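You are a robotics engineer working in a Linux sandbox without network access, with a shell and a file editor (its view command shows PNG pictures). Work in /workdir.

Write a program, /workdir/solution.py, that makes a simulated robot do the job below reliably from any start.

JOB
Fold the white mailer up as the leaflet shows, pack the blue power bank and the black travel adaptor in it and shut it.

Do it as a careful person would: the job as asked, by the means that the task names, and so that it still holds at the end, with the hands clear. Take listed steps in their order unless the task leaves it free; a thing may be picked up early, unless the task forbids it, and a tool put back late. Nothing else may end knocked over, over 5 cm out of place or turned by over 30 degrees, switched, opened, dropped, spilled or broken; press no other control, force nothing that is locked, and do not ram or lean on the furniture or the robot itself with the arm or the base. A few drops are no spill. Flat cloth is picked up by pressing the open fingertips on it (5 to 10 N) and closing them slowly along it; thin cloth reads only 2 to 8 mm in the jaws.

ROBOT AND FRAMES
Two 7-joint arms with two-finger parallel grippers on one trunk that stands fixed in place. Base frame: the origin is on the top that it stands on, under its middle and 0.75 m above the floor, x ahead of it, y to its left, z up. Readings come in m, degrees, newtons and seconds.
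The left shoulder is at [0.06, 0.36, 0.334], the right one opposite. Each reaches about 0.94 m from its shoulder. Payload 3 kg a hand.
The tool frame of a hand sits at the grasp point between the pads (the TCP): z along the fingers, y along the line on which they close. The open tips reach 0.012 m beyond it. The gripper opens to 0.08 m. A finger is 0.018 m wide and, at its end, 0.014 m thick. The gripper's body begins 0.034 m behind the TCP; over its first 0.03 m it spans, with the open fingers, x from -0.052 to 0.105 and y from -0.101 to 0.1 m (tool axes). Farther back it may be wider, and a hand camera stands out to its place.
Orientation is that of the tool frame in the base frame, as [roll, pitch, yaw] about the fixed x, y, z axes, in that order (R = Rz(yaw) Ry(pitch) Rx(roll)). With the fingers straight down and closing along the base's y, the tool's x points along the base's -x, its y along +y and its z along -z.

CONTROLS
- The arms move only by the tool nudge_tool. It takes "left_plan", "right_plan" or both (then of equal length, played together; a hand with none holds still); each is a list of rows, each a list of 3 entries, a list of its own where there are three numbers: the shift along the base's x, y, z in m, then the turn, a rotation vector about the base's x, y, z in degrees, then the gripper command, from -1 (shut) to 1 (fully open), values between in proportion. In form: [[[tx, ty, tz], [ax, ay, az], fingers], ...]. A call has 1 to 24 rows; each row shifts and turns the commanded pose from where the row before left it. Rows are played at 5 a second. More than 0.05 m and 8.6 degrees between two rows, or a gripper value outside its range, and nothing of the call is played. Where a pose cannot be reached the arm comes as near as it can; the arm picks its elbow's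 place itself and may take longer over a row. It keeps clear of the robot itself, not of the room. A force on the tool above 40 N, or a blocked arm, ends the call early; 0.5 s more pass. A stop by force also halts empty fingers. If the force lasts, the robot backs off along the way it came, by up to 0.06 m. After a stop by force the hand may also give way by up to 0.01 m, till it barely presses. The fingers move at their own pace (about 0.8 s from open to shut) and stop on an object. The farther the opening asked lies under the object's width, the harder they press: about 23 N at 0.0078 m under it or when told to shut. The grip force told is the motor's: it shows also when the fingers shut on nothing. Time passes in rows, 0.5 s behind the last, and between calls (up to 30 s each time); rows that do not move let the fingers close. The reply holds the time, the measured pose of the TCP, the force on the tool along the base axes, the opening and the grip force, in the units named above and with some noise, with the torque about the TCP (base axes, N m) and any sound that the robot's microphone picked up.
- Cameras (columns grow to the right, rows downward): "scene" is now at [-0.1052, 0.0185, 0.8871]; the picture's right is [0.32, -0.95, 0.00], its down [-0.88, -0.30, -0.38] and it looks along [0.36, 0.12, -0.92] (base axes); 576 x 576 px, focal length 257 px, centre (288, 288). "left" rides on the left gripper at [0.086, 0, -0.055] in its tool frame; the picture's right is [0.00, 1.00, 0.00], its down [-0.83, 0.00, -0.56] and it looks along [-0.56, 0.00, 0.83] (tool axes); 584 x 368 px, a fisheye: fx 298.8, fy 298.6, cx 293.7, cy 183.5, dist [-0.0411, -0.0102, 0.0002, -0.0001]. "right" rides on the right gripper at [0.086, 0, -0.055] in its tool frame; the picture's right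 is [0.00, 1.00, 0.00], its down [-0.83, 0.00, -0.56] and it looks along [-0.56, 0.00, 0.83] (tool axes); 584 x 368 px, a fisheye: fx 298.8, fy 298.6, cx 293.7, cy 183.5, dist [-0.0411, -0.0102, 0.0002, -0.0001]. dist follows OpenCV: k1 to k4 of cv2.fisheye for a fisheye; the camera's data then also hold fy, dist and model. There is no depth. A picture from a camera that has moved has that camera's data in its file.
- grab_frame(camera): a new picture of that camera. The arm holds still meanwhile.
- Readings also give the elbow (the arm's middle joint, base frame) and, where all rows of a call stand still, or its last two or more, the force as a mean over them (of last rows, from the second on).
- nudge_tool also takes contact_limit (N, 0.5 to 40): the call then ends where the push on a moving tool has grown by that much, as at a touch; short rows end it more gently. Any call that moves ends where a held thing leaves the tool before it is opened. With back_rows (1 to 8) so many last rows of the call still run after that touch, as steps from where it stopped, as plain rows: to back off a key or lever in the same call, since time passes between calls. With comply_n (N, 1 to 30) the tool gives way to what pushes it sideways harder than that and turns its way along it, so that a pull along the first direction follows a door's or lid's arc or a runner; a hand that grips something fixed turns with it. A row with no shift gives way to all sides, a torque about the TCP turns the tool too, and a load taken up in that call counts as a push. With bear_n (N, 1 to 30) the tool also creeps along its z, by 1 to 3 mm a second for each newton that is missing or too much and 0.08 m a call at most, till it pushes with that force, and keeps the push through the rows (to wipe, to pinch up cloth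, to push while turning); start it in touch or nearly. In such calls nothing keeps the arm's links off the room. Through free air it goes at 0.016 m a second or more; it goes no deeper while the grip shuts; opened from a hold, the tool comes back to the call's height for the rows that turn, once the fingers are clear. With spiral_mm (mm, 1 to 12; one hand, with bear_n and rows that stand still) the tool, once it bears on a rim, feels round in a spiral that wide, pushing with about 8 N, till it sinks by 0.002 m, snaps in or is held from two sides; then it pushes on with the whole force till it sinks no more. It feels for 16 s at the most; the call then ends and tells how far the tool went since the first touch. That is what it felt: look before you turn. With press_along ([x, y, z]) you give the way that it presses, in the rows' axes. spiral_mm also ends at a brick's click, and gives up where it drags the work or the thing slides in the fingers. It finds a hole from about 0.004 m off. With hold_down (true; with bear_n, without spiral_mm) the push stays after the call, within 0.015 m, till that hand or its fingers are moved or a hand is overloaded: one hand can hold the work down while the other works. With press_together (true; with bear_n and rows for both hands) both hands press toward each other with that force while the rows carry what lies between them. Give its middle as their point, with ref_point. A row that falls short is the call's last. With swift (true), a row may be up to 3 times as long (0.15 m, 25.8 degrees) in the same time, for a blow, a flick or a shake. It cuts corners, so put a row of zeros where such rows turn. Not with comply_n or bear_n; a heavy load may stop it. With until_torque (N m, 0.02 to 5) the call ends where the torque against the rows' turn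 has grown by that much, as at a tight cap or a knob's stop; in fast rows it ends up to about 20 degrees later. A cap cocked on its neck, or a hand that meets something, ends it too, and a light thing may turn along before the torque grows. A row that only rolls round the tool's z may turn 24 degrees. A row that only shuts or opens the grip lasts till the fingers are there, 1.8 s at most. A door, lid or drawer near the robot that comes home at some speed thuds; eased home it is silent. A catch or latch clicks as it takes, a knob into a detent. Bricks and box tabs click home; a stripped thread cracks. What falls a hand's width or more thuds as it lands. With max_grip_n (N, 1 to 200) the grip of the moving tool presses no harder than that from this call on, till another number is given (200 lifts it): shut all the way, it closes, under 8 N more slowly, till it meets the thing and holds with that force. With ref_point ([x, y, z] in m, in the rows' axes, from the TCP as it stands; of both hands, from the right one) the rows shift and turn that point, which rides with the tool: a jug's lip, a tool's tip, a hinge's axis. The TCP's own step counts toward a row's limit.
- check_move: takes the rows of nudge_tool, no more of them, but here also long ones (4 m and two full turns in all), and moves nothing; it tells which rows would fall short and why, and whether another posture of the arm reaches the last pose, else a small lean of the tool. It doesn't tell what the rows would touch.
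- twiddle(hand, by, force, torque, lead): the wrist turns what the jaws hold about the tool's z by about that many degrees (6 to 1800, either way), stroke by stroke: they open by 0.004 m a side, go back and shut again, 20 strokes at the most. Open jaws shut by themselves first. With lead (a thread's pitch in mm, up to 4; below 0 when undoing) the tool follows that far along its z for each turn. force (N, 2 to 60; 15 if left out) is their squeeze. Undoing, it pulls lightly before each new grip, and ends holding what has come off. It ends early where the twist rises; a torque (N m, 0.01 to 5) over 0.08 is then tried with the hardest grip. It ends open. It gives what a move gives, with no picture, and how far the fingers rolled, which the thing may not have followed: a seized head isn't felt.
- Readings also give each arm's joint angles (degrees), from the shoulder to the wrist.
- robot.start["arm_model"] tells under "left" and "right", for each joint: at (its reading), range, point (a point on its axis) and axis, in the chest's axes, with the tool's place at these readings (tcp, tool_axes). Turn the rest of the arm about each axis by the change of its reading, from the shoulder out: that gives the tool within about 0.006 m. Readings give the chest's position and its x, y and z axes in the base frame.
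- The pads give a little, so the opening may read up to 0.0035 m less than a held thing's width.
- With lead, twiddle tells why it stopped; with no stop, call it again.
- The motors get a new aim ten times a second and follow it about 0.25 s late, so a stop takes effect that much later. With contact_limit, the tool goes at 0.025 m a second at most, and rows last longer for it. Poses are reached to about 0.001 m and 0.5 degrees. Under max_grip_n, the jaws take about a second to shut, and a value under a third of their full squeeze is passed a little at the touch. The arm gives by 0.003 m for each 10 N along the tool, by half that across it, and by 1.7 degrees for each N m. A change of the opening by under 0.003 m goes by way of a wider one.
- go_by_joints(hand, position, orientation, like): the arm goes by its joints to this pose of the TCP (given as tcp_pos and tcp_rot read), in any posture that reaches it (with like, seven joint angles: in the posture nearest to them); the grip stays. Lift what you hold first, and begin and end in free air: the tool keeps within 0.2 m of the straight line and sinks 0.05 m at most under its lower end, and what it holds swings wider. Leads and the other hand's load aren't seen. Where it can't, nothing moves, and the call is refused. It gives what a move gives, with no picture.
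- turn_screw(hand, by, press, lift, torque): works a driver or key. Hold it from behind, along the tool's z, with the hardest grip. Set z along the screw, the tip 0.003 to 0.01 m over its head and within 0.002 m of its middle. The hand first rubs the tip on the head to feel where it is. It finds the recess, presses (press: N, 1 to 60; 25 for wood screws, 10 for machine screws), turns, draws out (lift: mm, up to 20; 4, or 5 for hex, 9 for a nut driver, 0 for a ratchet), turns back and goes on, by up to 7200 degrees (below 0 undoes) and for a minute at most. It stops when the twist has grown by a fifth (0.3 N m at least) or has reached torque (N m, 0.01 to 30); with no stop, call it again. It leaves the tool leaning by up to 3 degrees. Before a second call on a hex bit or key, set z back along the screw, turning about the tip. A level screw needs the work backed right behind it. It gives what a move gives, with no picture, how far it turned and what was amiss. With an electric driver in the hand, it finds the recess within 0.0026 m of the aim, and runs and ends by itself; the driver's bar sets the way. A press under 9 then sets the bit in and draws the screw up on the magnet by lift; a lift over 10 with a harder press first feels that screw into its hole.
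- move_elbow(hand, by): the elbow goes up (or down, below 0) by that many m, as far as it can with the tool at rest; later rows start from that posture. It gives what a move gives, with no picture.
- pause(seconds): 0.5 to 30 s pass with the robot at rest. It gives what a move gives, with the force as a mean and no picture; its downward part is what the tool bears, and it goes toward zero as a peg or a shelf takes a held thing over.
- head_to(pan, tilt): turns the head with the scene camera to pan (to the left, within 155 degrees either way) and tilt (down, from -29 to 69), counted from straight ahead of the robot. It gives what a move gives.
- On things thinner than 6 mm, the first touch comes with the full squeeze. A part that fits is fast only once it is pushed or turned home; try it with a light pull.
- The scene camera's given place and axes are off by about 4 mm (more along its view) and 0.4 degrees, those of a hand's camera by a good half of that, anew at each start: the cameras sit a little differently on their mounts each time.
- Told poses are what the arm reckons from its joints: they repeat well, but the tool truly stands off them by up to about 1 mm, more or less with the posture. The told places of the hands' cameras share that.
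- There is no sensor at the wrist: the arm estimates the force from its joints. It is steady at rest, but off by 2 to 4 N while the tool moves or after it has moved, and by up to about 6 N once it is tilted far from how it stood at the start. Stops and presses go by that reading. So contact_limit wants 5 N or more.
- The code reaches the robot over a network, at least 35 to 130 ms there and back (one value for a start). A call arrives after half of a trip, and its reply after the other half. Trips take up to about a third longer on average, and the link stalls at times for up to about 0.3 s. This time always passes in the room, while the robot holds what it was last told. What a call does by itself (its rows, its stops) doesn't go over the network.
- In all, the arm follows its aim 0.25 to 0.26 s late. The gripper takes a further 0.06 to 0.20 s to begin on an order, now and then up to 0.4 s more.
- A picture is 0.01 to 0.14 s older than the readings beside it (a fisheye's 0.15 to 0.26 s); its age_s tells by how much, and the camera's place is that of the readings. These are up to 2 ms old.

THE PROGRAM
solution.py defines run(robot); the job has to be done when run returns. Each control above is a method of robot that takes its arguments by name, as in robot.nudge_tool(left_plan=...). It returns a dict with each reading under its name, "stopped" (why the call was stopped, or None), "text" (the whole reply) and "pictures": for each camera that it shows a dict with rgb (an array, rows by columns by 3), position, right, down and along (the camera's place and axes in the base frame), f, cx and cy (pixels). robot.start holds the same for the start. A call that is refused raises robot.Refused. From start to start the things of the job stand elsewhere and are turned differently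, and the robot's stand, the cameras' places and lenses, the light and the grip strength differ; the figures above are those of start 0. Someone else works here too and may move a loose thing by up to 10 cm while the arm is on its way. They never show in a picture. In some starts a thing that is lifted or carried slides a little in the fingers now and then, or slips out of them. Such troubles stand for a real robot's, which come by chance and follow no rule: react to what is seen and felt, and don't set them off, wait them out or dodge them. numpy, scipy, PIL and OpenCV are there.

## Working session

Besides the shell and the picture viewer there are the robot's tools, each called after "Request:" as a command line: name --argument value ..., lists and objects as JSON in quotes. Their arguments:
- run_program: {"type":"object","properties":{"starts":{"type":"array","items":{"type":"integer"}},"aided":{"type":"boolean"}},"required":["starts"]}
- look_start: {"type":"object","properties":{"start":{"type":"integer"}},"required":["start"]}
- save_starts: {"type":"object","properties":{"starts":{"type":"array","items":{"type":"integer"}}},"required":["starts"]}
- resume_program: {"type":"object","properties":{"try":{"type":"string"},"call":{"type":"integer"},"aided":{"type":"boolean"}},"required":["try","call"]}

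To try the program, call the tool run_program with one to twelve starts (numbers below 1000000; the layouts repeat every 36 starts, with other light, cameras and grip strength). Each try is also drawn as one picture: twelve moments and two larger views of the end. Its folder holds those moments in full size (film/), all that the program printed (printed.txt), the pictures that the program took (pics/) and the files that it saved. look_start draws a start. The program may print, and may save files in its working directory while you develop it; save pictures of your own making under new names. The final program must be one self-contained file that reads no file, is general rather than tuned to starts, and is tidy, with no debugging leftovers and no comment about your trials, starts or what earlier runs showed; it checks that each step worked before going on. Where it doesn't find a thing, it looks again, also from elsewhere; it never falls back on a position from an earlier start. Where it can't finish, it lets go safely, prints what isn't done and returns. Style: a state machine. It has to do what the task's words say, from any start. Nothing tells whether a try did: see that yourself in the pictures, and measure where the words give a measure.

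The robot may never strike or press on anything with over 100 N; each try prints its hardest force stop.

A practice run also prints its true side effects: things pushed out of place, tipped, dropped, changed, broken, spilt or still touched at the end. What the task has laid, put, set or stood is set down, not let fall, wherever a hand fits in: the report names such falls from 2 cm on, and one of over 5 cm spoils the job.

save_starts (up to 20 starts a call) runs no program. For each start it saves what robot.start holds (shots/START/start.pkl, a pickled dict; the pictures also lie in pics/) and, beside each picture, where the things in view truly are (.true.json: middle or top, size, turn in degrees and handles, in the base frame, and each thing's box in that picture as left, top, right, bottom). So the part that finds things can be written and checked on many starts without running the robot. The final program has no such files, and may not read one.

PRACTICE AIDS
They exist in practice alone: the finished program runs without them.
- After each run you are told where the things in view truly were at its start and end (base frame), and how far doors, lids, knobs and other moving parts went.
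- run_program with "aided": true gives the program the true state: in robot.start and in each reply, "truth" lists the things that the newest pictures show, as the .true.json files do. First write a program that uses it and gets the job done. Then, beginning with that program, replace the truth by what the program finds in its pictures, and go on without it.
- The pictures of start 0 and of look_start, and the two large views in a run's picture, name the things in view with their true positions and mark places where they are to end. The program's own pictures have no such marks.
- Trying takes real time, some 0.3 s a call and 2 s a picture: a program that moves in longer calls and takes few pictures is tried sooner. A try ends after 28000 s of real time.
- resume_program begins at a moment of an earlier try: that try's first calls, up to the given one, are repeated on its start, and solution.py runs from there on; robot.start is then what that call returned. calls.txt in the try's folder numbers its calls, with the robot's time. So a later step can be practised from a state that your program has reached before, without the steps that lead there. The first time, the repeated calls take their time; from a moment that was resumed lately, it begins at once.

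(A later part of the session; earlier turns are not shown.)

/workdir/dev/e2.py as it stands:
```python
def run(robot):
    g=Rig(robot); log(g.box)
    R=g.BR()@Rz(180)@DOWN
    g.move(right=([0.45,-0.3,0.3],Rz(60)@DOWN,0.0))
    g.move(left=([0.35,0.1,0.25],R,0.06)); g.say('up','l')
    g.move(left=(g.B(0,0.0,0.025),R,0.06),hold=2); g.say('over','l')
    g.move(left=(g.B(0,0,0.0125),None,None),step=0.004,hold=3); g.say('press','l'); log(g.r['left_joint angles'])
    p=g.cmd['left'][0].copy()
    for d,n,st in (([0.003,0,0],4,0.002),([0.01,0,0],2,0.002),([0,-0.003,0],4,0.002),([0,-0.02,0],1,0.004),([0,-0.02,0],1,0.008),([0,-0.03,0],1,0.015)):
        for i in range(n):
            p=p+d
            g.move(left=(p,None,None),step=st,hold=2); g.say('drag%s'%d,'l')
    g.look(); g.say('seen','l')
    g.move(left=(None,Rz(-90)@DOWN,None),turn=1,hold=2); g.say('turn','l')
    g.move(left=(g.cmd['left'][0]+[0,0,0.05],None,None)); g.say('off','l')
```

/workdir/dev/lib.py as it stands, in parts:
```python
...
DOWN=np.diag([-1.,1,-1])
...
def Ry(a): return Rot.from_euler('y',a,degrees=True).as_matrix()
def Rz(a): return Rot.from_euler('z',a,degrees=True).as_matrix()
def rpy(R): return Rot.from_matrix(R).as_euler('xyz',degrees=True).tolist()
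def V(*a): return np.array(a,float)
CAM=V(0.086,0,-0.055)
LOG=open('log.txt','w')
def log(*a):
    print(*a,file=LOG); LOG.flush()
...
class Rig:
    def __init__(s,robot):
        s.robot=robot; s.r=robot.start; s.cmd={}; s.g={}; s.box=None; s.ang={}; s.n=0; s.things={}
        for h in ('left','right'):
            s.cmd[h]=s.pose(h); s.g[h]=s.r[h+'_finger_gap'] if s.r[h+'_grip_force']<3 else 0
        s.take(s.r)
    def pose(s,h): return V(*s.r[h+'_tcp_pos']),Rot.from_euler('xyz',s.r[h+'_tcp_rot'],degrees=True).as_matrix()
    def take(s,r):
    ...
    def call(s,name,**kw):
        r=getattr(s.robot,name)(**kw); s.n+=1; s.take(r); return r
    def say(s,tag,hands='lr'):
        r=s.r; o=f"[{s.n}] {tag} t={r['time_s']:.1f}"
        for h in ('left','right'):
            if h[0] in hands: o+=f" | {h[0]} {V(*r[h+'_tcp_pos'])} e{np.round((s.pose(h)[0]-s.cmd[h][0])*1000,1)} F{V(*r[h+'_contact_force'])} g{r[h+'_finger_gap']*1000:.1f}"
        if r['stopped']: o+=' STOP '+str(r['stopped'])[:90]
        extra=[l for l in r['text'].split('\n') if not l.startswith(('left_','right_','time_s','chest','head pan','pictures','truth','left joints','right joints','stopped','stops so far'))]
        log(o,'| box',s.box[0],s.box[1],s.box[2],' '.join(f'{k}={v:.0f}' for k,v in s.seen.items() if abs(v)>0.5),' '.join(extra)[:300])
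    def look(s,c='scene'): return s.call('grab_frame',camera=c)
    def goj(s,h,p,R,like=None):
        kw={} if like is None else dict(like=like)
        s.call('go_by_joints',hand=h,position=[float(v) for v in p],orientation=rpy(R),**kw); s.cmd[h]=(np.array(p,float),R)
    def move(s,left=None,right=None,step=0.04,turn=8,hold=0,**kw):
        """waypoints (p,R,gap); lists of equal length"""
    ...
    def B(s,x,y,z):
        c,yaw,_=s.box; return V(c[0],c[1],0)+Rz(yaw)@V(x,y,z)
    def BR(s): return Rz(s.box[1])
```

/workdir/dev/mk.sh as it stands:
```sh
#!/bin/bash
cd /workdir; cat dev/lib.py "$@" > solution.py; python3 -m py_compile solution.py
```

Request:
run_program --starts '[26]' --aided true

```text
start 26: the program ran to its end; ended at 30 s after 20 calls; force stops 0; side effects: post box left side is still touched; post box left roll is still touched; picture: runs/007_start26/film.png
truly, at the start (base frame, m): white mailer middle [0.228, 0.082, 0.002], turned 87.0 degrees; blue power bank middle [0.26, -0.279, 0.011], turned 77.0 degrees; white mailer inside top [0.224, 0.082, 0.003], turned 87.0 degrees; black travel adaptor middle [0.312, 0.379, 0.013], turned 155.0 degrees; white mailer right front ear middle [0.33, 0.195, 0.002], turned to -0.0 degrees (shut 90.0, open 0.0); white mailer right inner wall middle [0.238, 0.291, 0.002], turned to 0.0 degrees (shut 90.0, open 0.0); white mailer right wall top middle [0.236, 0.252, 0.002], turned to 0.0 degrees (shut 90.0, open 0.0); white mailer right outer wall middle [0.234, 0.212, 0.002], turned to 0.0 degrees (shut 90.0, open 0.0)
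truly, at the end (base frame, m): white mailer middle [0.226, 0.083, 0.002], turned 88.0 degrees; blue power bank middle [0.26, -0.279, 0.011], turned 77.0 degrees; white mailer inside top [0.222, 0.083, 0.003], turned 88.0 degrees; black travel adaptor middle [0.312, 0.379, 0.013], turned 155.0 degrees; white mailer left wall top middle [0.22, -0.087, 0.002], turned to 0.5 degrees (shut 90.0, open 0.0); white mailer left outer wall middle [0.221, -0.047, 0.002], turned to -0.1 degrees (shut 90.0, open 0.0); white mailer left inner wall middle [0.219, -0.126, 0.002], turned to -0.0 degrees (shut 90.0, open 0.0); white mailer front wall middle [0.323, 0.08, 0.002], turned to 0.2 degrees (shut 90.0, open 0.0); white mailer left back ear middle [0.125, -0.031, 0.002], turned to 1.3 degrees (shut 90.0, open 0.0); white mailer left front ear middle [0.318, -0.038, 0.002], turned to 1.0 degrees (shut 90.0, open 0.0); white mailer right front ear middle [0.326, 0.197, 0.002], turned to -0.0 degrees (shut 90.0, open 0.0); white mailer back wall middle [0.128, 0.086, 0.002], turned to 0.0 degrees (shut 90.0, open 0.0); white mailer right outer wall middle [0.23, 0.213, 0.002], turned to 0.1 degrees (shut 90.0, open 0.0); white mailer left lid wing middle [0.028, -0.02, 0.002], turned to 1.2 degrees (shut 90.0, open 0.0); white mailer right wall top middle [0.232, 0.253, 0.002], turned to -0.1 degrees (shut 90.0, open 0.0); white mailer right inner wall middle [0.233, 0.292, 0.002], turned to -0.1 degrees (shut 90.0, open 0.0)
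truly, parts that move: white mailer right front ear turns from 90 (shut) to 0 (open) degrees: -0 at the start, -0 to -0 on the way, -0 at the end; white mailer right inner wall turns from 90 (shut) to 0 (open) degrees: 0 at the start, -0.1 to 0 on the way, -0.1 at the end; white mailer right wall top turns from 90 (shut) to 0 (open) degrees: 0 at the start, -0.1 to 0 on the way, -0.1 at the end; white mailer right outer wall turns from 90 (shut) to 0 (open) degrees: 0 at the start, 0 to 0.1 on the way, 0.1 at the end; white mailer left inner wall turns from 90 (shut) to 0 (open) degrees: 0 at the start, 0 to 0 on the way, -0 at the end; white mailer front wall turns from 90 (shut) to 0 (open) degrees: 0 at the start, 0 to 5 on the way, 0.2 at the end; white mailer left front ear turns from 90 (shut) to 0 (open) degrees: -0 at the start, -0 to 1 on the way, 1 at the end; white mailer left wall top turns from 90 (shut) to 0 (open) degrees: 0 at the start, 0 to 0.6 on the way, 0.5 at the end
```

```bash
cd /workdir; d=$(ls -d runs/* | tail -1); cat $d/log.txt | cut -c1-300; ls $d/pics/*.png
```

```text
(array([0.228, 0.082, 0.002]), 87.0, 0)
[1] up t=5.4 | l [0.42   0.2001 0.25  ] e[0.  0.1 0. ] F[1.1 1.  1.6] g0.0 | r [ 0.3494 -0.1994  0.2499] e[-0.6  0.6 -0.1] F[ 1.9  0.3 -1.2] g80.0 | box [0.228 0.082 0.002] 87.0 0  
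['rfe', 'li', 'F', 'lfe', 'lt', 'ro', 'rt', 'lo', 'ri', 'lbe', 'rbe', 'B']
[4] over t=7.9 | l [0.3796 0.1039 0.0254] e[-0.8 -0.2  0.4] F[1.2 0.2 1.2] g0.0 | r [ 0.2188 -0.0768  0.0258] e[-0.8  1.   0.8] F[ 1.  -1.6  0.6] g80.0 | box [0.228 0.082 0.002] 87.0 0  
[5] press t=9.9 | l [0.3796 0.1041 0.0126] e[-0.8  0.   1.2] F[0.3 1.9 2. ] g0.0 | r [ 0.2189 -0.0768  0.0153] e[-0.7  1.   4.9] F[ 0.2 -4.  14.4] g80.0 | box [0.228 0.082 0.002] 87.0 0  
[6] hover t=11.0 | l [0.3804 0.104  0.014 ] e[ 0.  -0.1  0.6] F[-0.3  0.7  0.7] g0.0 | box [0.228 0.082 0.002] 87.0 0  
[7] in -0.146 t=12.6 | l [0.3752 0.1041 0.0142] e[-0.2 -0.2  0.8] F[1.  0.1 1.4] g0.0 | box [0.228 0.082 0.002] 87.0 0  
[8] in -0.144 t=13.8 | l [0.3734 0.1041 0.0141] e[ 0.  -0.3  0.7] F[0.7 0.3 0.4] g0.0 | box [0.228 0.082 0.002] 87.0 0  
[9] in -0.143 t=14.9 | l [0.3725 0.1049 0.014 ] e[0.1 0.4 0.6] F[1.2 0.5 0.2] g0.0 | box [0.228 0.082 0.002] 87.0 0  
[10] in -0.142 t=16.1 | l [0.372  0.1049 0.0141] e[0.6 0.4 0.7] F[3.3 2.  0.6] g0.0 | box [0.228 0.082 0.002] 87.0 0  
[11] in -0.141 t=17.2 | l [0.3706 0.1055 0.0142] e[0.2 0.9 0.8] F[ 4.6  2.  -0.7] g0.0 | box [0.227 0.083 0.002] 88.0 0  
[13] arc 4 t=18.9 | l [0.3698 0.1053 0.0192] e[-0.   0.7  0.7] F[ 4.1  1.5 -1.2] g0.0 | box [0.226 0.083 0.002] 88.0 0 F=3 
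[14] arc 8 t=20.4 | l [0.3691 0.1053 0.0244] e[0.2 0.6 0.9] F[ 3.7 -1.  -0.7] g0.0 | box [0.225 0.083 0.004] 88.0 1 lt=1 lo=1 F=5 lbe=1 lfe=1 lw=1 
[15] arc 14 t=22.0 | l [0.3666 0.1048 0.0317] e[-0.2  0.   0.8] F[ 0.2  0.3 -0.3] g0.0 | box [0.225 0.083 0.002] 88.0 0 lbe=1 lfe=1 lw=1 
[16] arc 20 t=23.6 | l [0.3641 0.105  0.0396] e[0.1 0.1 1.4] F[-0.1  1.  -0.4] g0.0 | box [0.225 0.083 0.002] 88.0 0 lbe=1 lfe=1 lw=1 
[17] arc 30 t=25.1 | l [0.3576 0.1053 0.0504] e[-0.1  0.1  0.8] F[ 1.2 -0.2 -1.2] g0.0 | box [0.226 0.083 0.002] 88.0 0 lbe=1 lfe=1 lw=1 
[19] release t=26.8 | l [0.3823 0.1039 0.0505] e[-0.3 -0.   0.9] F[-0.6  0.7  0.1] g0.0 | box [0.226 0.083 0.002] 88.0 0 lbe=1 lfe=1 lw=1 
[20] wait t=30.3 | l [0.3823 0.1039 0.0505] e[-0.3 -0.   0.9] F[-0.4  0.2 -0.1] g0.0 | box [0.226 0.083 0.002] 88.0 0 lbe=1 lfe=1 lw=1 
runs/007_start26/pics/000_left.png
runs/007_start26/pics/000_right.png
runs/007_start26/pics/000_scene.png
runs/007_start26/pics/003_left.png
runs/007_start26/pics/004_scene.png
runs/007_start26/pics/015_left.png
runs/007_start26/pics/022_left.png
```

```bash
cd /workdir; cat > dev/e4.py <<'EOF'
TIP=0.0124
def run(robot):
    g=Rig(robot); log(g.box)
    Rr=g.BR()@DOWN            # camera on -X side
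    Rl=g.BR()@Rz(-180)@DOWN   # camera on the +X side
    g.move(left=([0.36,0.2,0.25],Rl,0.0),right=([0.32,-0.15,0.25],Rr,0.08)); g.say('up')
    g.look(); log(list(g.seen))
    for tl in (0,15,30):
        g.move(left=([0.28,0.14,0.12],g.BR()@Ry(tl)@Rz(-180)@DOWN,0.0),right=([0.28,-0.06,0.12],g.BR()@Ry(-tl)@DOWN,0.08))
        r=robot.check_move(left_plan=[[[0,-0.01,0],[0,0,0],-1]]*20); log('tilt',tl,r['text'][:400])
    T=15
    Rr=g.BR()@Ry(-T)@DOWN; hz=0.0124*np.cos(np.radians(T))+0.009*np.sin(np.radians(T))+0.003
    X=0.06
    g.move(right=(g.B(-0.06,0.0,0.028),Rr,0.08),left=(g.B(X,-0.134-0.014-0.008,0.025),Rl,0),hold=1); g.say('over')
    g.move(right=(g.B(-0.06,0.0,hz-0.007),None,None),left=(g.B(X,-0.156,TIP+0.0005),None,None),step=0.004,hold=3); g.say('press')
    B0=g.box
    def P(y,z):
        return V(B0[0][0],B0[0][1],0)+Rz(B0[1])@V(X,y,z)
    for y in (-0.150,-0.148,-0.147,-0.146):
        g.move(left=(P(y,TIP+0.0005),None,None),step=0.002,hold=1); g.say('in %.3f'%y,'l')
    L=0.0725; W=0.014
    def arc(a,bias=0):
        s,c=np.sin(np.radians(a)),np.cos(np.radians(a))
        if a<=90: return (P(-0.0615-L*c-W+bias-0.0015*s,TIP+0.0005+L*s-0.010*max(0,a-20)/70),None,None)
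        return (P(-0.0615-0.062*c-W-0.0015*s,TIP+0.0015+0.062*s-0.0015*c),None,None)
    a0=0
    for a in (4,8,14,20,30,45,60):
        g.move(left=[arc(b,0.002+min(b,20)/20*0.003) for b in np.linspace(a0,a,5)[1:]],hold=1); g.say('arc %d'%a,'l'); a0=a
    g.look('left')
    for top in (60,90,110,130,150,170):
        if top>60:
            g.move(left=[arc(b) for b in np.arange(a0,top+1,5)],hold=2); g.say('arc %d'%top,'l')
        a0=max(20,top-70)
        g.move(left=[arc(b) for b in np.arange(top,a0-1,-10)],hold=2); g.say('release','l')
        if top in (90,130): g.call('pause',seconds=3); g.say('wait','l')
    g.look('left'); g.look()
EOF
dev/mk.sh dev/e4.py
```

```text
(no output)
```

Request:
run_program --starts '[26]' --aided true

```text
start 26: the program ran to its end; ended at 79 s after 37 calls; force stops 1, the hardest at 40 N; side effects: none; picture: runs/008_start26/film.png
truly, at the start (base frame, m): white mailer middle [0.228, 0.082, 0.002], turned 87.0 degrees; blue power bank middle [0.26, -0.279, 0.011], turned 77.0 degrees; white mailer inside top [0.224, 0.082, 0.003], turned 87.0 degrees; black travel adaptor middle [0.312, 0.379, 0.013], turned 155.0 degrees; white mailer right front ear middle [0.33, 0.195, 0.002], turned to -0.0 degrees (shut 90.0, open 0.0); white mailer right inner wall middle [0.238, 0.291, 0.002], turned to 0.0 degrees (shut 90.0, open 0.0); white mailer right wall top middle [0.236, 0.252, 0.002], turned to 0.0 degrees (shut 90.0, open 0.0); white mailer right outer wall middle [0.234, 0.212, 0.002], turned to 0.0 degrees (shut 90.0, open 0.0)
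truly, at the end (base frame, m): white mailer middle [0.225, 0.082, 0.002], turned 88.0 degrees; blue power bank middle [0.26, -0.279, 0.011], turned 77.0 degrees; white mailer inside top [0.221, 0.082, 0.003], turned 88.0 degrees; black travel adaptor middle [0.312, 0.379, 0.013], turned 155.0 degrees; white mailer left outer wall middle [0.22, -0.048, 0.002], turned to 0.0 degrees (shut 90.0, open 0.0); white mailer left front ear middle [0.317, -0.039, 0.002], turned to 0.0 degrees (shut 90.0, open 0.0); white mailer left wall top middle [0.218, -0.088, 0.002], turned to -0.0 degrees (shut 90.0, open 0.0); white mailer right front ear middle [0.327, 0.196, 0.002], turned to 0.0 degrees (shut 90.0, open 0.0); white mailer front wall middle [0.323, 0.078, 0.002], turned to -0.0 degrees (shut 90.0, open 0.0); white mailer right outer wall middle [0.23, 0.212, 0.002], turned to -0.0 degrees (shut 90.0, open 0.0); white mailer left inner wall middle [0.216, -0.127, 0.002], turned to -0.0 degrees (shut 90.0, open 0.0); white mailer left back ear middle [0.123, -0.031, 0.002], turned to 0.0 degrees (shut 90.0, open 0.0); white mailer right wall top middle [0.232, 0.252, 0.002], turned to -0.0 degrees (shut 90.0, open 0.0); white mailer back wall middle [0.127, 0.086, 0.002], turned to 0.0 degrees (shut 90.0, open 0.0); white mailer right inner wall middle [0.234, 0.291, 0.002], turned to -0.0 degrees (shut 90.0, open 0.0); white mailer right back ear middle [0.133, 0.204, 0.002], turned to 0.0 degrees (shut 90.0, open 0.0)
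truly, parts that move: white mailer right front ear turns from 90 (shut) to 0 (open) degrees: -0 at the start, -0 to -0 on the way, 0 at the end; white mailer right inner wall turns from 90 (shut) to 0 (open) degrees: 0 at the start, 0 to 0 on the way, -0 at the end; white mailer right wall top turns from 90 (shut) to 0 (open) degrees: 0 at the start, 0 to 0 on the way, -0 at the end; white mailer right outer wall turns from 90 (shut) to 0 (open) degrees: 0 at the start, 0 to 0 on the way, -0 at the end; white mailer left inner wall turns from 90 (shut) to 0 (open) degrees: 0 at the start, 0 to 0 on the way, -0 at the end; white mailer left front ear turns from 90 (shut) to 0 (open) degrees: -0 at the start, -0 to -0 on the way, 0 at the end; white mailer left wall top turns from 90 (shut) to 0 (open) degrees: 0 at the start, 0 to 0 on the way, -0 at the end; white mailer front wall turns from 90 (shut) to 0 (open) degrees: 0 at the start, 0 to 0 on the way, -0 at the end
```

```bash
cd /workdir; d=$(ls -d runs/* | tail -1); cat $d/log.txt | cut -c1-400; ls $d/pics/*.png
```

```text
(array([0.228, 0.082, 0.002]), 87.0, 0)
[1] up t=3.7 | l [0.3604 0.2003 0.2505] e[0.4 0.3 0.5] F[ 0.2  0.4 -0.2] g0.0 | r [ 0.3204 -0.1481  0.2509] e[0.4 1.9 0.9] F[ 1.3  0.2 -1.1] g80.0 | box [0.228 0.082 0.002] 87.0 0  
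['rfe', 'li', 'lfe', 'lt', 'ro', 'F', 'rt', 'lo', 'ri', 'rbe', 'lbe', 'B']
tilt 0 left hand would fall short: row 12, 13, 14, 15, 16, 17, 18, 19, 20 (row 12: the arm would meet the other arm; short by 0.01 m and 0.0 degrees; no clear posture reaches the last pose from here)
tilt 15 left hand would fall short: row 8 (row 8: the arm would meet the other arm; short by 0.01 m and 0.0 degrees; no clear posture reaches the last pose from here; it does with the tool turned by [-11.0, -10.0, 3.0] degrees about the base axes)
tilt 30 left hand would fall short: row 12, 17, 18, 19, 20 (row 12: the arm would meet the other arm; short by 0.01 m and 0.0 degrees; another posture of the arm reaches the last pose)
[6] over t=11.2 | l [0.3231 0.1376 0.0819] e[0. 0. 0.] F[ 0.2  1.5 -0.1] g0.0 | r [ 0.252  -0.0178  0.0743] e[ 27.1 -39.9  46.3] F[ 0.9 -0.2 -0.1] g80.0 | box [0.228 0.082 0.002] 87.0 0  left hand out of reach, approached as far as the arm can: row 2 (row 2: the arm would meet the other arm; short by 0.013 m and 3.0 degrees)
[7] press t=16.7 | l [0.3864 0.1324 0.0146] e[0. 0. 0.] F[ 0.9  0.1 -1. ] g0.0 | r [ 0.252  -0.018   0.0586] e[0. 0. 0.] F[-0.5  0.1 -0.5] g80.0 STOP stopped in row 24 (left hand): the force on the tool passed its limit at 40 N (the reading | box [0.228 0.082 0.002] 87.0 0  
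[8] in -0.150 t=18.1 | l [0.3812 0.1336 0.0145] e[ 0.3 -0.5  1.6] F[ 3.1 -1.   2.1] g0.0 | box [0.228 0.082 0.002] 87.0 0  
[9] in -0.148 t=19.0 | l [0.3791 0.1342 0.0148] e[0.2 0.  1.9] F[2.7 0.4 3.4] g0.0 | box [0.228 0.082 0.002] 87.0 0  
[10] in -0.147 t=20.0 | l [0.3786 0.1342 0.0148] e[ 0.7 -0.   1.9] F[3.8 0.5 3.7] g0.0 | box [0.228 0.082 0.002] 87.0 0  
[11] in -0.146 t=21.0 | l [0.3771 0.1344 0.0147] e[0.2 0.1 1.8] F[ 2.9 -0.1  3.8] g0.0 | box [0.226 0.082 0.002] 87.0 0  
[12] arc 4 t=22.5 | l [0.3763 0.1344 0.0182] e[0.  0.1 0.2] F[ 1.3  1.3 -0.8] g0.0 | box [0.225 0.082 0.002] 88.0 0  
[13] arc 8 t=24.1 | l [0.3753 0.1344 0.0237] e[0.1 0.  0.7] F[ 0.8  1.1 -0.8] g0.0 | box [0.225 0.082 0.002] 88.0 0  
[14] arc 14 t=25.7 | l [0.3732 0.134  0.0305] e[ 0.1 -0.5  0.1] F[ 1.1  0.7 -1. ] g0.0 | box [0.225 0.082 0.002] 88.0 0  
[15] arc 20 t=27.2 | l [0.3701 0.1343 0.0386] e[ 0.  -0.3  0.9] F[ 0.5  0.2 -1.3] g0.0 | box [0.225 0.082 0.002] 88.0 0  
[16] arc 30 t=28.8 | l [0.365  0.1346 0.0478] e[ 0.  -0.3  0.1] F[ 1.6  0.  -0.4] g0.0 | box [0.225 0.082 0.002] 88.0 0  
[17] arc 45 t=30.4 | l [0.3534 0.1355 0.0606] e[-0.4  0.   0. ] F[ 2.5 -0.5 -0.8] g0.0 | box [0.225 0.082 0.002] 88.0 0  
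[18] arc 60 t=31.9 | l [0.3392 0.1361 0.0707] e[ 0.2 -0.2  0.7] F[ 0.7  0.  -1.2] g0.0 | box [0.225 0.082 0.002] 88.0 0  
[20] release t=34.0 | l [0.3747 0.1343 0.0382] e[-0.4 -0.1  0.5] F[ 0.7  0.6 -0.3] g0.0 | box [0.225 0.082 0.002] 88.0 0  
[21] arc 90 t=37.9 | l [0.3083 0.1376 0.0756] e[ 0.3 -0.3  0.2] F[1.4 0.1 0.1] g0.0 | box [0.225 0.082 0.002] 88.0 0  
[22] release t=40.5 | l [0.3745 0.1341 0.0382] e[-0.6 -0.3  0.5] F[ 1.3 -0.3  0.1] g0.0 | box [0.225 0.082 0.002] 88.0 0  
[23] wait t=44.0 | l [0.3745 0.1341 0.0382] e[-0.6 -0.3  0.5] F[ 0.9 -0.2  0. ] g0.0 | box [0.225 0.082 0.002] 88.0 0  
[24] arc 110 t=50.8 | l [0.2867 0.1387 0.0739] e[-0.1 -0.3  1.2] F[ 1.7  0.7 -0.5] g0.0 | box [0.225 0.082 0.002] 88.0 0  
[25] release t=53.3 | l [0.3625 0.1345 0.0578] e[-0.5 -0.5  1.2] F[ 0.4  0.  -0.5] g0.0 | box [0.225 0.082 0.002] 88.0 0  
[26] arc 130 t=58.1 | l [0.2679 0.1398 0.0627] e[ 0.  -0.2  0.3] F[1.1 0.6 0.1] g0.0 | box [0.225 0.082 0.002] 88.0 0  
[27] release t=60.7 | l [0.3438 0.1354 0.0707] e[-0.2 -0.6  0.7] F[ 1.4  0.7 -0.8] g0.0 | box [0.225 0.082 0.002] 88.0 0  
[28] wait t=64.2 | l [0.3438 0.1354 0.0706] e[-0.2 -0.6  0.6] F[ 1.5  0.7 -0.8] g0.0 | box [0.225 0.082 0.002] 88.0 0  
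[29] arc 150 t=69.0 | l [0.2531 0.1408 0.0462] e[-0.6  0.1  0. ] F[ 1.  -0.9 -0.2] g0.0 | box [0.225 0.082 0.002] 88.0 0  
[30] release t=71.6 | l [0.3204 0.137  0.0768] e[-0.2 -0.2  1.1] F[ 0.2  1.7 -0.5] g0.0 | box [0.225 0.082 0.002] 88.0 0  
[31] arc 170 t=76.3 | l [0.2454 0.1407 0.0267] e[-0.4 -0.4  0.6] F[1.2 1.  0.6] g0.0 | box [0.225 0.082 0.002] 88.0 0  
[32] release t=78.9 | l [0.2969 0.138  0.0763] e[-0.4 -0.5  1.1] F[ 0.6  1.7 -0.5] g0.0 | box [0.225 0.082 0.002] 88.0 0  
runs/008_start26/pics/000_left.png
runs/008_start26/pics/000_right.png
runs/008_start26/pics/000_scene.png
runs/008_start26/pics/002_scene.png
runs/008_start26/pics/026_left.png
runs/008_start26/pics/047_left.png
runs/008_start26/pics/048_scene.png
```

```bash
cd /workdir; d=runs/008_start26; ls $d/film; python3 -c "
from PIL import Image
import glob
fs=sorted(glob.glob('$d/film/*'))
print(Image.open(fs[0]).size)
W=Image.new('RGB',(1500,560))
for i,f in enumerate([fs[1],fs[2],fs[3]]): W.paste(Image.open(f).resize((500,500)),(i*500,0))
W.save('tmp/a.png')"
```

```text
00_0s.png
01_4s.png
02_17s.png
03_23s.png
04_29s.png
05_34s.png
06_51s.png
07_58s.png
08_64s.png
09_72s.png
10_79s.png
11_79s.png
(640, 400)
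```

View /workdir/tmp/a.png

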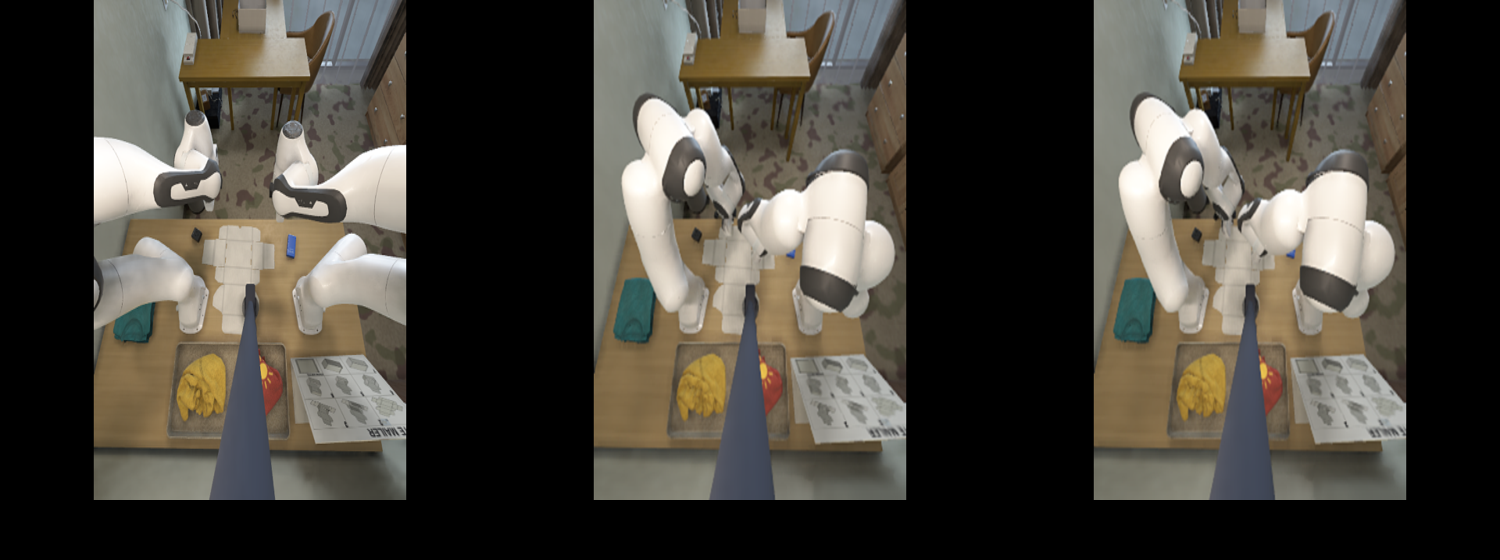

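```bash
cd /workdir; cat > dev/kin.py <<'EOF'
# ---- arm model
LO=np.array([-164,-99,-164,6,-164,-33,-209.]); HI=np.array([164,99,164,174,164,179,119.])
DH=[(0,0.333,0),(0,0,-90),(0,0.316,90),(0.0825,0,90),(-0.0825,0.384,-90),(0,0,90),(0.088,0,90)]
def frames(h,q):
    m=1 if h=='right' else -1
    qs=np.radians([m*q[0],q[1],m*q[2],-q[3],m*q[4],180-q[5],m*q[6]+180])
    T=np.eye(4); T[:3,3]=(0.06,-0.36*m,0.001); out=[]
    for (a,d,al),t in zip(DH,qs):
        ca,sa=math.cos(math.radians(al)),math.sin(math.radians(al)); c,s=math.cos(t),math.sin(t)
        T=T@np.array([[c,-s,0,a],[s*ca,c*ca,-sa,-sa*d],[s*sa,c*sa,ca,ca*d],[0,0,0,1]]); out.append(T)
    E=np.diag([1.,1,1,1]); E[2,3]=0.2072
    out.append(T@E); return out
def jac(h,F):
    m=1 if h=='right' else -1
    sg=np.array([m,1,m,-1,m,-1,m]); A=np.array([f[:3,2] for f in F[:7]])*sg[:,None]; P=np.array([f[:3,3] for f in F[:7]])
    return np.vstack([np.cross(A,F[7][:3,3]-P).T,0.3*A.T])
def ik(h,p,R,q0,it=40,null=0.0,ref=None):
    q=np.array(q0,float)
    for i in range(it):
        F=frames(h,q); e=np.r_[p-F[7][:3,3],0.3*Rot.from_matrix(R@F[7][:3,:3].T).as_rotvec()]
        if np.linalg.norm(e)<2e-5 and (null==0 or i>15): break
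        J=jac(h,F); Ji=J.T@np.linalg.inv(J@J.T+1e-5*np.eye(6)); dq=np.degrees(Ji@e)
        if null and i<15: dq+=null*(np.eye(7)-Ji@J)@((ref-q)*np.array([0,0,1,0,1,0,0]))
        dq*=min(1,20/max(np.abs(dq).max(),1e-9)); q=np.clip(q+dq,LO,HI)
    return q,np.linalg.norm(e)
def nominal(h,p,R):
    m=1 if h=='right' else -1
    az=math.degrees(math.atan2(p[1]+0.36*m,p[0]-0.06)); psi=math.degrees(math.atan2(-R[0,1],R[1,1]))
    q7=(m*(az-psi)+225)%360-225
    return ik(h,np.array(p,float),R,[m*az,15,0,145,0,20,np.clip(q7,-205,115)],null=0.5,ref=np.zeros(7))
EOF
cat > tmp/t.py <<'EOF'
exec(open('dev/lib.py').read().replace("open('log.txt','w')","__import__('sys').stdout")); exec(open('dev/kin.py').read())
import pickle
for s in (0,1,4):
    d=pickle.load(open(f'shots/{s}/start.pkl','rb'))
    for h in ('left','right'):
        F=frames(h,d[h+'_joint angles']); print(F[7][:3,3],d[h+'_tcp_pos'],np.round(rpy(F[7][:3,:3]),1),d[h+'_tcp_rot'],F[3][:3,3],d[h+'_elbow'])
for z in (0.012,0.1,0.2):
  for r in (0.28,0.32,0.36,0.4,0.45,0.5,0.6):
    o=''
    for t in (-30,0,15,30):
        q,e=nominal('right',[0.06+r,-0.36,z],Ry(-t)@DOWN); F=frames('right',q)
        o+=f' | t{t}: q2 {q[1]:.0f} q4 {q[3]:.0f} q6 {q[5]:.0f} elb {F[3][0,3]-0.06:.2f} e{e*1000:.0f}'
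    print(z,r,o)
EOF
python3 tmp/t.py
```

```text
[0.4141 0.5238 0.3164] [0.4144, 0.5239, 0.317] [-179.9   -0.1 -179.9] [-180.0, -0.1, 180.0] [-0.0026  0.3328  0.6534] [-0.0031, 0.3331, 0.6531]
[0.578  0.0413 0.3092] [0.5782, 0.0406, 0.3091] [ 180.    -0.  -179.9] [-180.0, 0.0, -180.0] [ 0.2099 -0.2524  0.6035] [0.21, -0.2518, 0.604]
[ 0.6557 -0.0646  0.2553] [0.6559, -0.0638, 0.2552] [-180.     0.   179.9] [-180.0, 0.0, -180.0] [0.2671 0.2071 0.535 ] [0.2672, 0.2069, 0.5349]
[ 0.0685 -0.7798  0.3197] [0.0693, -0.78, 0.32] [-179.9    0.  -180. ] [-179.9, 0.0, -179.9] [ 0.0577 -0.3216  0.6583] [0.0579, -0.3218, 0.6579]
[0.0693 0.7797 0.3417] [0.0693, 0.7796, 0.3416] [-180.    -0.1  179.8] [-179.9, -0.1, 179.9] [0.05   0.3147 0.6573] [0.05, 0.3151, 0.6569]
[0.5295 0.0442 0.2381] [0.5301, 0.0438, 0.2391] [-180.    -0.1 -180. ] [-180.0, 0.0, 179.9] [ 0.1963 -0.2501  0.6097] [0.1962, -0.2501, 0.6101]
0.012 0.28  | t-30: q2 19 q4 154 q6 37 elb 0.18 e0 | t0: q2 17 q4 172 q6 -9 elb 0.17 e0 | t15: q2 28 q4 174 q6 -33 elb 0.22 e23 | t30: q2 40 q4 174 q6 -33 elb 0.27 e186
0.012 0.32  | t-30: q2 22 q4 147 q6 41 elb 0.19 e0 | t0: q2 18 q4 166 q6 -4 elb 0.18 e0 | t15: q2 26 q4 171 q6 -32 elb 0.21 e0 | t30: q2 36 q4 174 q6 -33 elb 0.25 e176
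0.012 0.36  | t-30: q2 25 q4 140 q6 45 elb 0.21 e0 | t0: q2 20 q4 159 q6 1 elb 0.19 e0 | t15: q2 26 q4 165 q6 -26 elb 0.21 e0 | t30: q2 35 q4 168 q6 -33 elb 0.25 e136
0.012 0.4  | t-30: q2 29 q4 132 q6 49 elb 0.22 e0 | t0: q2 22 q4 153 q6 5 elb 0.20 e0 | t15: q2 27 q4 159 q6 -20 elb 0.22 e0 | t30: q2 35 q4 162 q6 -33 elb 0.25 e93
0.012 0.45  | t-30: q2 34 q4 122 q6 54 elb 0.24 e0 | t0: q2 26 q4 144 q6 10 elb 0.21 e0 | t15: q2 29 q4 151 q6 -14 elb 0.22 e0 | t30: q2 36 q4 154 q6 -33 elb 0.25 e44
0.012 0.5  | t-30: q2 39 q4 111 q6 60 elb 0.26 e0 | t0: q2 30 q4 134 q6 16 elb 0.23 e0 | t15: q2 31 q4 142 q6 -8 elb 0.23 e0 | t30: q2 37 q4 146 q6 -33 elb 0.26 e0
0.012 0.6  | t-30: q2 53 q4 83 q6 74 elb 0.30 e0 | t0: q2 40 q4 114 q6 27 elb 0.27 e0 | t15: q2 39 q4 123 q6 3 elb 0.26 e0 | t30: q2 42 q4 128 q6 -20 elb 0.27 e0
0.1 0.28  | t-30: q2 1 q4 157 q6 52 elb 0.09 e0 | t0: q2 -12 q4 174 q6 14 elb 0.02 e41 | t15: q2 -14 q4 174 q6 -8 elb 0.00 e155 | t30: q2 5 q4 174 q6 -33 elb 0.11 e114
0.1 0.32  | t-30: q2 6 q4 150 q6 54 elb 0.11 e0 | t0: q2 -5 q4 170 q6 15 elb 0.05 e0 | t15: q2 -3 q4 174 q6 -10 elb 0.06 e49 | t30: q2 10 q4 174 q6 -33 elb 0.13 e51
0.1 0.36  | t-30: q2 11 q4 142 q6 57 elb 0.14 e0 | t0: q2 -0 q4 163 q6 17 elb 0.08 e0 | t15: q2 1 q4 171 q6 -8 elb 0.09 e0 | t30: q2 12 q4 174 q6 -33 elb 0.14 e16
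0.1 0.4  | t-30: q2 16 q4 134 q6 60 elb 0.17 e0 | t0: q2 5 q4 156 q6 19 elb 0.11 e0 | t15: q2 5 q4 164 q6 -5 elb 0.11 e0 | t30: q2 13 q4 169 q6 -32 elb 0.15 e0
0.1 0.45  | t-30: q2 22 q4 124 q6 64 elb 0.19 e0 | t0: q2 10 q4 147 q6 23 elb 0.14 e0 | t15: q2 10 q4 156 q6 -1 elb 0.14 e0 | t30: q2 16 q4 161 q6 -27 elb 0.17 e0
0.1 0.5  | t-30: q2 29 q4 113 q6 69 elb 0.22 e0 | t0: q2 16 q4 137 q6 26 elb 0.17 e0 | t15: q2 15 q4 146 q6 3 elb 0.16 e0 | t30: q2 20 q4 152 q6 -22 elb 0.18 e0
0.1 0.6  | t-30: q2 44 q4 86 q6 80 elb 0.28 e0 | t0: q2 28 q4 116 q6 35 elb 0.22 e0 | t15: q2 26 q4 127 q6 12 elb 0.21 e0 | t30: q2 28 q4 134 q6 -12 elb 0.22 e0
0.2 0.28  | t-30: q2 -16 q4 155 q6 71 elb -0.01 e0 | t0: q2 -38 q4 174 q6 43 elb -0.13 e15 | t15: q2 -56 q4 174 q6 33 elb -0.21 e160 | t30: q2 -99 q4 174 q6 53 elb -0.33 e310
0.2 0.32  | t-30: q2 -9 q4 148 q6 71 elb 0.03 e0 | t0: q2 -28 q4 169 q6 39 elb -0.08 e0 | t15: q2 -35 q4 174 q6 21 elb -0.11 e57 | t30: q2 -49 q4 174 q6 7 elb -0.18 e211
0.2 0.36  | t-30: q2 -2 q4 140 q6 72 elb 0.07 e0 | t0: q2 -20 q4 162 q6 38 elb -0.03 e0 | t15: q2 -24 q4 172 q6 18 elb -0.06 e0 | t30: q2 -24 q4 174 q6 -6 elb -0.05 e73
0.2 0.4  | t-30: q2 4 q4 133 q6 74 elb 0.10 e0 | t0: q2 -13 q4 155 q6 38 elb 0.01 e0 | t15: q2 -17 q4 165 q6 17 elb -0.01 e0 | t30: q2 -15 q4 173 q6 -8 elb -0.00 e0
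0.2 0.45  | t-30: q2 11 q4 122 q6 76 elb 0.14 e0 | t0: q2 -4 q4 146 q6 39 elb 0.06 e0 | t15: q2 -8 q4 156 q6 17 elb 0.04 e0 | t30: q2 -7 q4 164 q6 -7 elb 0.05 e0
0.2 0.5  | t-30: q2 19 q4 111 q6 80 elb 0.18 e0 | t0: q2 3 q4 136 q6 41 elb 0.10 e0 | t15: q2 -1 q4 147 q6 19 elb 0.08 e0 | t30: q2 0 q4 155 q6 -5 elb 0.08 e0
0.2 0.6  | t-30: q2 36 q4 83 q6 90 elb 0.25 e0 | t0: q2 18 q4 115 q6 47 elb 0.18 e0 | t15: q2 14 q4 127 q6 24 elb 0.15 e0 | t30: q2 13 q4 136 q6 1 elb 0.15 e0
```

```bash
cd /workdir; python3 - <<'EOF'
s=open('dev/lib.py').read()
s=s.replace("""        kw={} if like is None else dict(like=like)
""","""        kw=dict(like=[float(v) for v in (nominal(h,p,R)[0] if like is None else like)])
""")
s=s.replace("""g{r[h+'_finger_gap']*1000:.1f}\"""","""g{r[h+'_finger_gap']*1000:.1f}"+(' q'+str(np.round(r[h+'_joint angles']).astype(int).tolist()).replace(' ','') if 'q' in hands else '')""")
open('dev/lib.py','w').write(s)
EOF
sed -i 's#cat dev/lib.py#cat dev/lib.py dev/kin.py#' dev/mk.sh
cat > dev/e5.py <<'EOF'
TIP=0.0124
def run(robot):
    g=Rig(robot); log(g.box)
    Rr=g.BR()@DOWN            # camera on -X side
    Rl=g.BR()@Rz(-180)@DOWN   # camera on the +X side
    g.goj('left',[0.38,0.15,0.2],Rl); g.goj('right',[0.38,-0.17,0.2],Rr); g.say('up','lrq')
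    g.look(); log(list(g.seen))
    X=-0.065
    g.move(left=(g.B(0.06,0.0,0.028),Rl,0.08),right=(g.B(X,-0.134-0.014-0.008,0.025),Rr,0),hold=1); g.say('over','lrq')
    g.move(left=(g.B(0.06,0.0,TIP+0.003-0.008),None,None),right=(g.B(X,-0.156,TIP+0.0005),None,None),step=0.003,hold=3); g.say('press')
    B0=g.box
    def P(y,z):
        return V(B0[0][0],B0[0][1],0)+Rz(B0[1])@V(X,y,z)
    for y in (-0.148,-0.146):
        g.move(right=(P(y,TIP+0.0005),None,None),step=0.002,hold=1); g.say('in %.3f'%y,'r')
    L=0.0725; W=0.014
    def arc(a,bias=0):
        s,c=np.sin(np.radians(a)),np.cos(np.radians(a))
        if a<=90: return (P(-0.0615-L*c-W+bias-0.0015*s,TIP+0.0005+L*s-0.010*max(0,a-20)/70),None,None)
        return (P(-0.0615-0.062*c-W-0.0015*s,TIP+0.0015+0.062*s-0.0015*c),None,None)
    a0=0
    for a in (6,14,25,45,60):
        g.move(right=[arc(b,0.002+min(b,20)/20*0.003) for b in np.linspace(a0,a,6)[1:]],hold=1); g.say('arc %d'%a,'r'); a0=a
        if g.ang['F']<a*0.4: return
    g.look('right')
    for top in (60,90,110,130,150,170):
        if top>60:
            g.move(right=[arc(b) for b in np.arange(a0,top+1,10)],hold=2); g.say('arc %d'%top,'rq')
        a0=max(20,top-80)
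        g.move(right=[arc(b) for b in np.arange(top,a0-1,-10)],hold=2); g.say('release','r')
        if top in (90,130): g.call('pause',seconds=3); g.say('wait','r')
    g.look('right'); g.look()
EOF
dev/mk.sh dev/e5.py
```

```text
(no output)
```

Request:
run_program --starts '[5]' --aided true

```text
start 5: the program ran to its end; ended at 21 s after 12 calls; force stops 0; side effects: post box is still touched; picture: runs/009_start5/film.png
truly, at the start (base frame, m): white mailer middle [0.212, 0.016, 0.002], turned 59.0 degrees; blue power bank middle [0.206, -0.252, 0.011], turned -46.0 degrees; white mailer inside top [0.208, 0.018, 0.003], turned 59.0 degrees; black travel adaptor middle [0.334, 0.416, 0.013], turned -58.0 degrees; white mailer right inner wall middle [0.32, 0.195, 0.002], turned to 0.0 degrees (shut 90.0, open 0.0); white mailer right wall top middle [0.3, 0.161, 0.002], turned to 0.0 degrees (shut 90.0, open 0.0); white mailer right outer wall middle [0.279, 0.127, 0.002], turned to 0.0 degrees (shut 90.0, open 0.0); white mailer right front ear middle [0.355, 0.067, 0.002], turned to -0.0 degrees (shut 90.0, open 0.0)
truly, at the end (base frame, m): white mailer middle [0.211, 0.016, 0.002], turned 58.0 degrees; blue power bank middle [0.206, -0.252, 0.011], turned -46.0 degrees; white mailer inside top [0.208, 0.018, 0.003], turned 58.0 degrees; black travel adaptor middle [0.334, 0.416, 0.013], turned -58.0 degrees; white mailer right outer wall middle [0.279, 0.127, 0.002], turned to 0.0 degrees (shut 90.0, open 0.0); white mailer left front ear middle [0.23, -0.134, 0.014], turned to -0.0 degrees (shut 90.0, open 0.0); white mailer front wall middle [0.292, -0.034, 0.015], turned to 21.4 degrees (shut 90.0, open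 0.0); white mailer right front ear middle [0.353, 0.067, 0.014], turned to 0.0 degrees (shut 90.0, open 0.0); white mailer right wall top middle [0.3, 0.161, 0.002], turned to -0.0 degrees (shut 90.0, open 0.0); white mailer right back ear middle [0.19, 0.167, 0.002], turned to 0.0 degrees (shut 90.0, open 0.0); white mailer back wall middle [0.127, 0.067, 0.002], turned to 0.0 degrees (shut 90.0, open 0.0); white mailer left outer wall middle [0.143, -0.095, 0.002], turned to 0.1 degrees (shut 90.0, open 0.0); white mailer right inner wall middle [0.321, 0.194, 0.002], turned to -0.0 degrees (shut 90.0, open 0.0); white mailer left wall top middle [0.122, -0.129, 0.002], turned to -0.0 degrees (shut 90.0, open 0.0); white mailer left inner wall middle [0.101, -0.162, 0.002], turned to -0.0 degrees (shut 90.0, open 0.0); white mailer right lid wing middle [0.103, 0.211, 0.002], turned to 0.0 degrees (shut 90.0, open 0.0)
truly, parts that move: white mailer right inner wall turns from 90 (shut) to 0 (open) degrees: 0 at the start, 0 to 0 on the way, -0 at the end; white mailer right wall top turns from 90 (shut) to 0 (open) degrees: 0 at the start, 0 to 0 on the way, -0 at the end; white mailer right outer wall turns from 90 (shut) to 0 (open) degrees: 0 at the start, 0 to 0 on the way, 0 at the end; white mailer right front ear turns from 90 (shut) to 0 (open) degrees: -0 at the start, -0 to -0 on the way, 0 at the end; white mailer right back ear turns from 90 (shut) to 0 (open) degrees: 0 at the start, 0 to 0 on the way, 0 at the end; white mailer front wall turns from 90 (shut) to 0 (open) degrees: 0 at the start, 0 to 42.9 on the way, 21.4 at the end; white mailer back wall turns from 90 (shut) to 0 (open) degrees: -0 at the start, -0 to -0 on the way, 0 at the end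; white mailer right lid wing turns from 90 (shut) to 0 (open) degrees: 0 at the start, 0 to 0 on the way, 0 at the end
```

```bash
cd /workdir; d=$(ls -d runs/* | tail -1); cat $d/log.txt | cut -c1-400; ls $d/pics/*.png
```

```text
(array([0.212, 0.016, 0.002]), 59.0, 0)
[2] up t=5.3 | l [0.3797 0.1501 0.2001] e[-0.3  0.1  0.1] F[-0.2  0.5  0. ] g80.0 q[32,-16,1,158,0,38,-88] | r [ 0.3802 -0.1705  0.1997] e[ 0.2 -0.5 -0.3] F[1.8 1.1 2. ] g80.0 q[30,-17,1,160,0,38,-28] | box [0.212 0.016 0.002] 59.0 0  
['ri', 'rt', 'rfe', 'ro', 'lfe', 'F', 'rbe', 'lo', 'lt', 'B', 'li', 'rw']
[4] over t=7.3 | l [0.2432 0.067  0.0281] e[ 0.3 -0.4  0.1] F[-0.6  0.5  0. ] g80.0 q[53,16,1,162,-15,2,-52] | r [ 0.3121 -0.1208  0.0246] e[-0.1 -0.7 -0.4] F[ 0.8  0.8 -0.2] g0.0 q[41,16,0,162,-9,1,-9] | box [0.212 0.016 0.002] 59.0 0  
[5] press t=9.9 | l [0.2437 0.0672 0.0151] e[ 0.8 -0.2  7.7] F[-3.4  4.1 24.4] g79.8 | r [ 0.3125 -0.1207  0.0133] e[ 0.3 -0.6  0.4] F[-0.5  0.4  1. ] g0.0 | box [0.212 0.016 0.002] 59.0 0  
[6] in -0.148 t=11.5 | r [ 0.3052 -0.1161  0.0134] e[-0.2 -0.2  0.5] F[1.  1.6 2.9] g0.0 | box [0.212 0.016 0.002] 59.0 0  
[7] in -0.146 t=12.5 | r [ 0.305  -0.116   0.0134] e[ 1.3 -1.1  0.5] F[ 3.3 -1.   3.3] g0.0 | box [0.212 0.016 0.002] 59.0 0  
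[8] arc 6 t=14.2 | r [ 0.3045 -0.1156  0.0203] e[ 1.8 -1.3 -0.2] F[ 5.2 -4.7  1.5] g0.0 | box [0.212 0.016 0.002] 59.0 0 F=5 
[9] arc 14 t=16.0 | r [ 0.3019 -0.115   0.0298] e[ 1.6 -2.1 -0.6] F[ 5.9 -5.6 -1.9] g0.0 | box [0.211 0.016 0.002] 59.0 0 F=13 
[10] arc 25 t=17.8 | r [ 0.2977 -0.1129  0.0424] e[ 1.9 -2.7 -0.4] F[ 7.  -4.8  0.4] g0.0 | box [0.211 0.016 0.002] 58.0 0 F=24 
[11] arc 45 t=19.5 | r [ 0.2857 -0.1055  0.0625] e[ 1.9 -2.5  1.9] F[  9.3 -10.8   7.1] g0.0 | box [0.211 0.016 0.002] 58.0 0 F=43 
[12] arc 60 t=21.3 | r [ 0.2713 -0.0957  0.0698] e[ 0.2 -0.3 -0.2] F[ 0.7 -0.1  0.7] g0.0 | box [0.211 0.016 0.002] 58.0 0 F=21 
runs/009_start5/pics/000_left.png
runs/009_start5/pics/000_right.png
runs/009_start5/pics/000_scene.png
runs/009_start5/pics/004_scene.png
```

```bash
cd /workdir; cat > dev/e6.py <<'EOF'
TIP=0.0124
def run(robot):
    g=Rig(robot); log(g.box,g.ang)
    X=-0.065
    B0=g.box
    def P(y,z):
        return V(B0[0][0],B0[0][1],0)+Rz(B0[1])@V(X,y,z)
    L=0.0725; W=0.0145
    def arc(a,bias=0):
        s,c=np.sin(np.radians(a)),np.cos(np.radians(a))
        if a<=90: return (P(-0.0615-L*c-W+bias-0.0015*s,TIP+L*s-0.010),None,None)
        return (P(-0.0615-0.062*c-W-0.0015*s,TIP+0.0015+0.062*s-0.0015*c),None,None)
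    g.move(right=[(P(-0.16,0.07),None,None),arc(21,-0.008),arc(21,0)],step=0.02,hold=1); g.say('re','r')
    a0=21
    for a in (30,45,60):
        g.move(right=[arc(b,0.0015) for b in np.linspace(a0,a,4)[1:]],hold=1); g.say('arc %d'%a,'r'); a0=a
        if g.ang['F']<a*0.6: return
    g.look('right')
    for top in (60,90,110,130,150,170):
        if top>60:
            g.move(right=[arc(b) for b in np.arange(a0,top+1,10)],hold=2); g.say('arc %d'%top,'r')
        a0=max(20,top-80)
        g.move(right=[arc(b,-0.002) for b in np.arange(top,a0-1,-10)],hold=2); g.say('release','r')
        if top in (90,130): g.call('pause',seconds=5); g.say('wait','r')
    g.look('right'); g.look()
EOF
dev/mk.sh dev/e6.py
```

```text
(no output)
```

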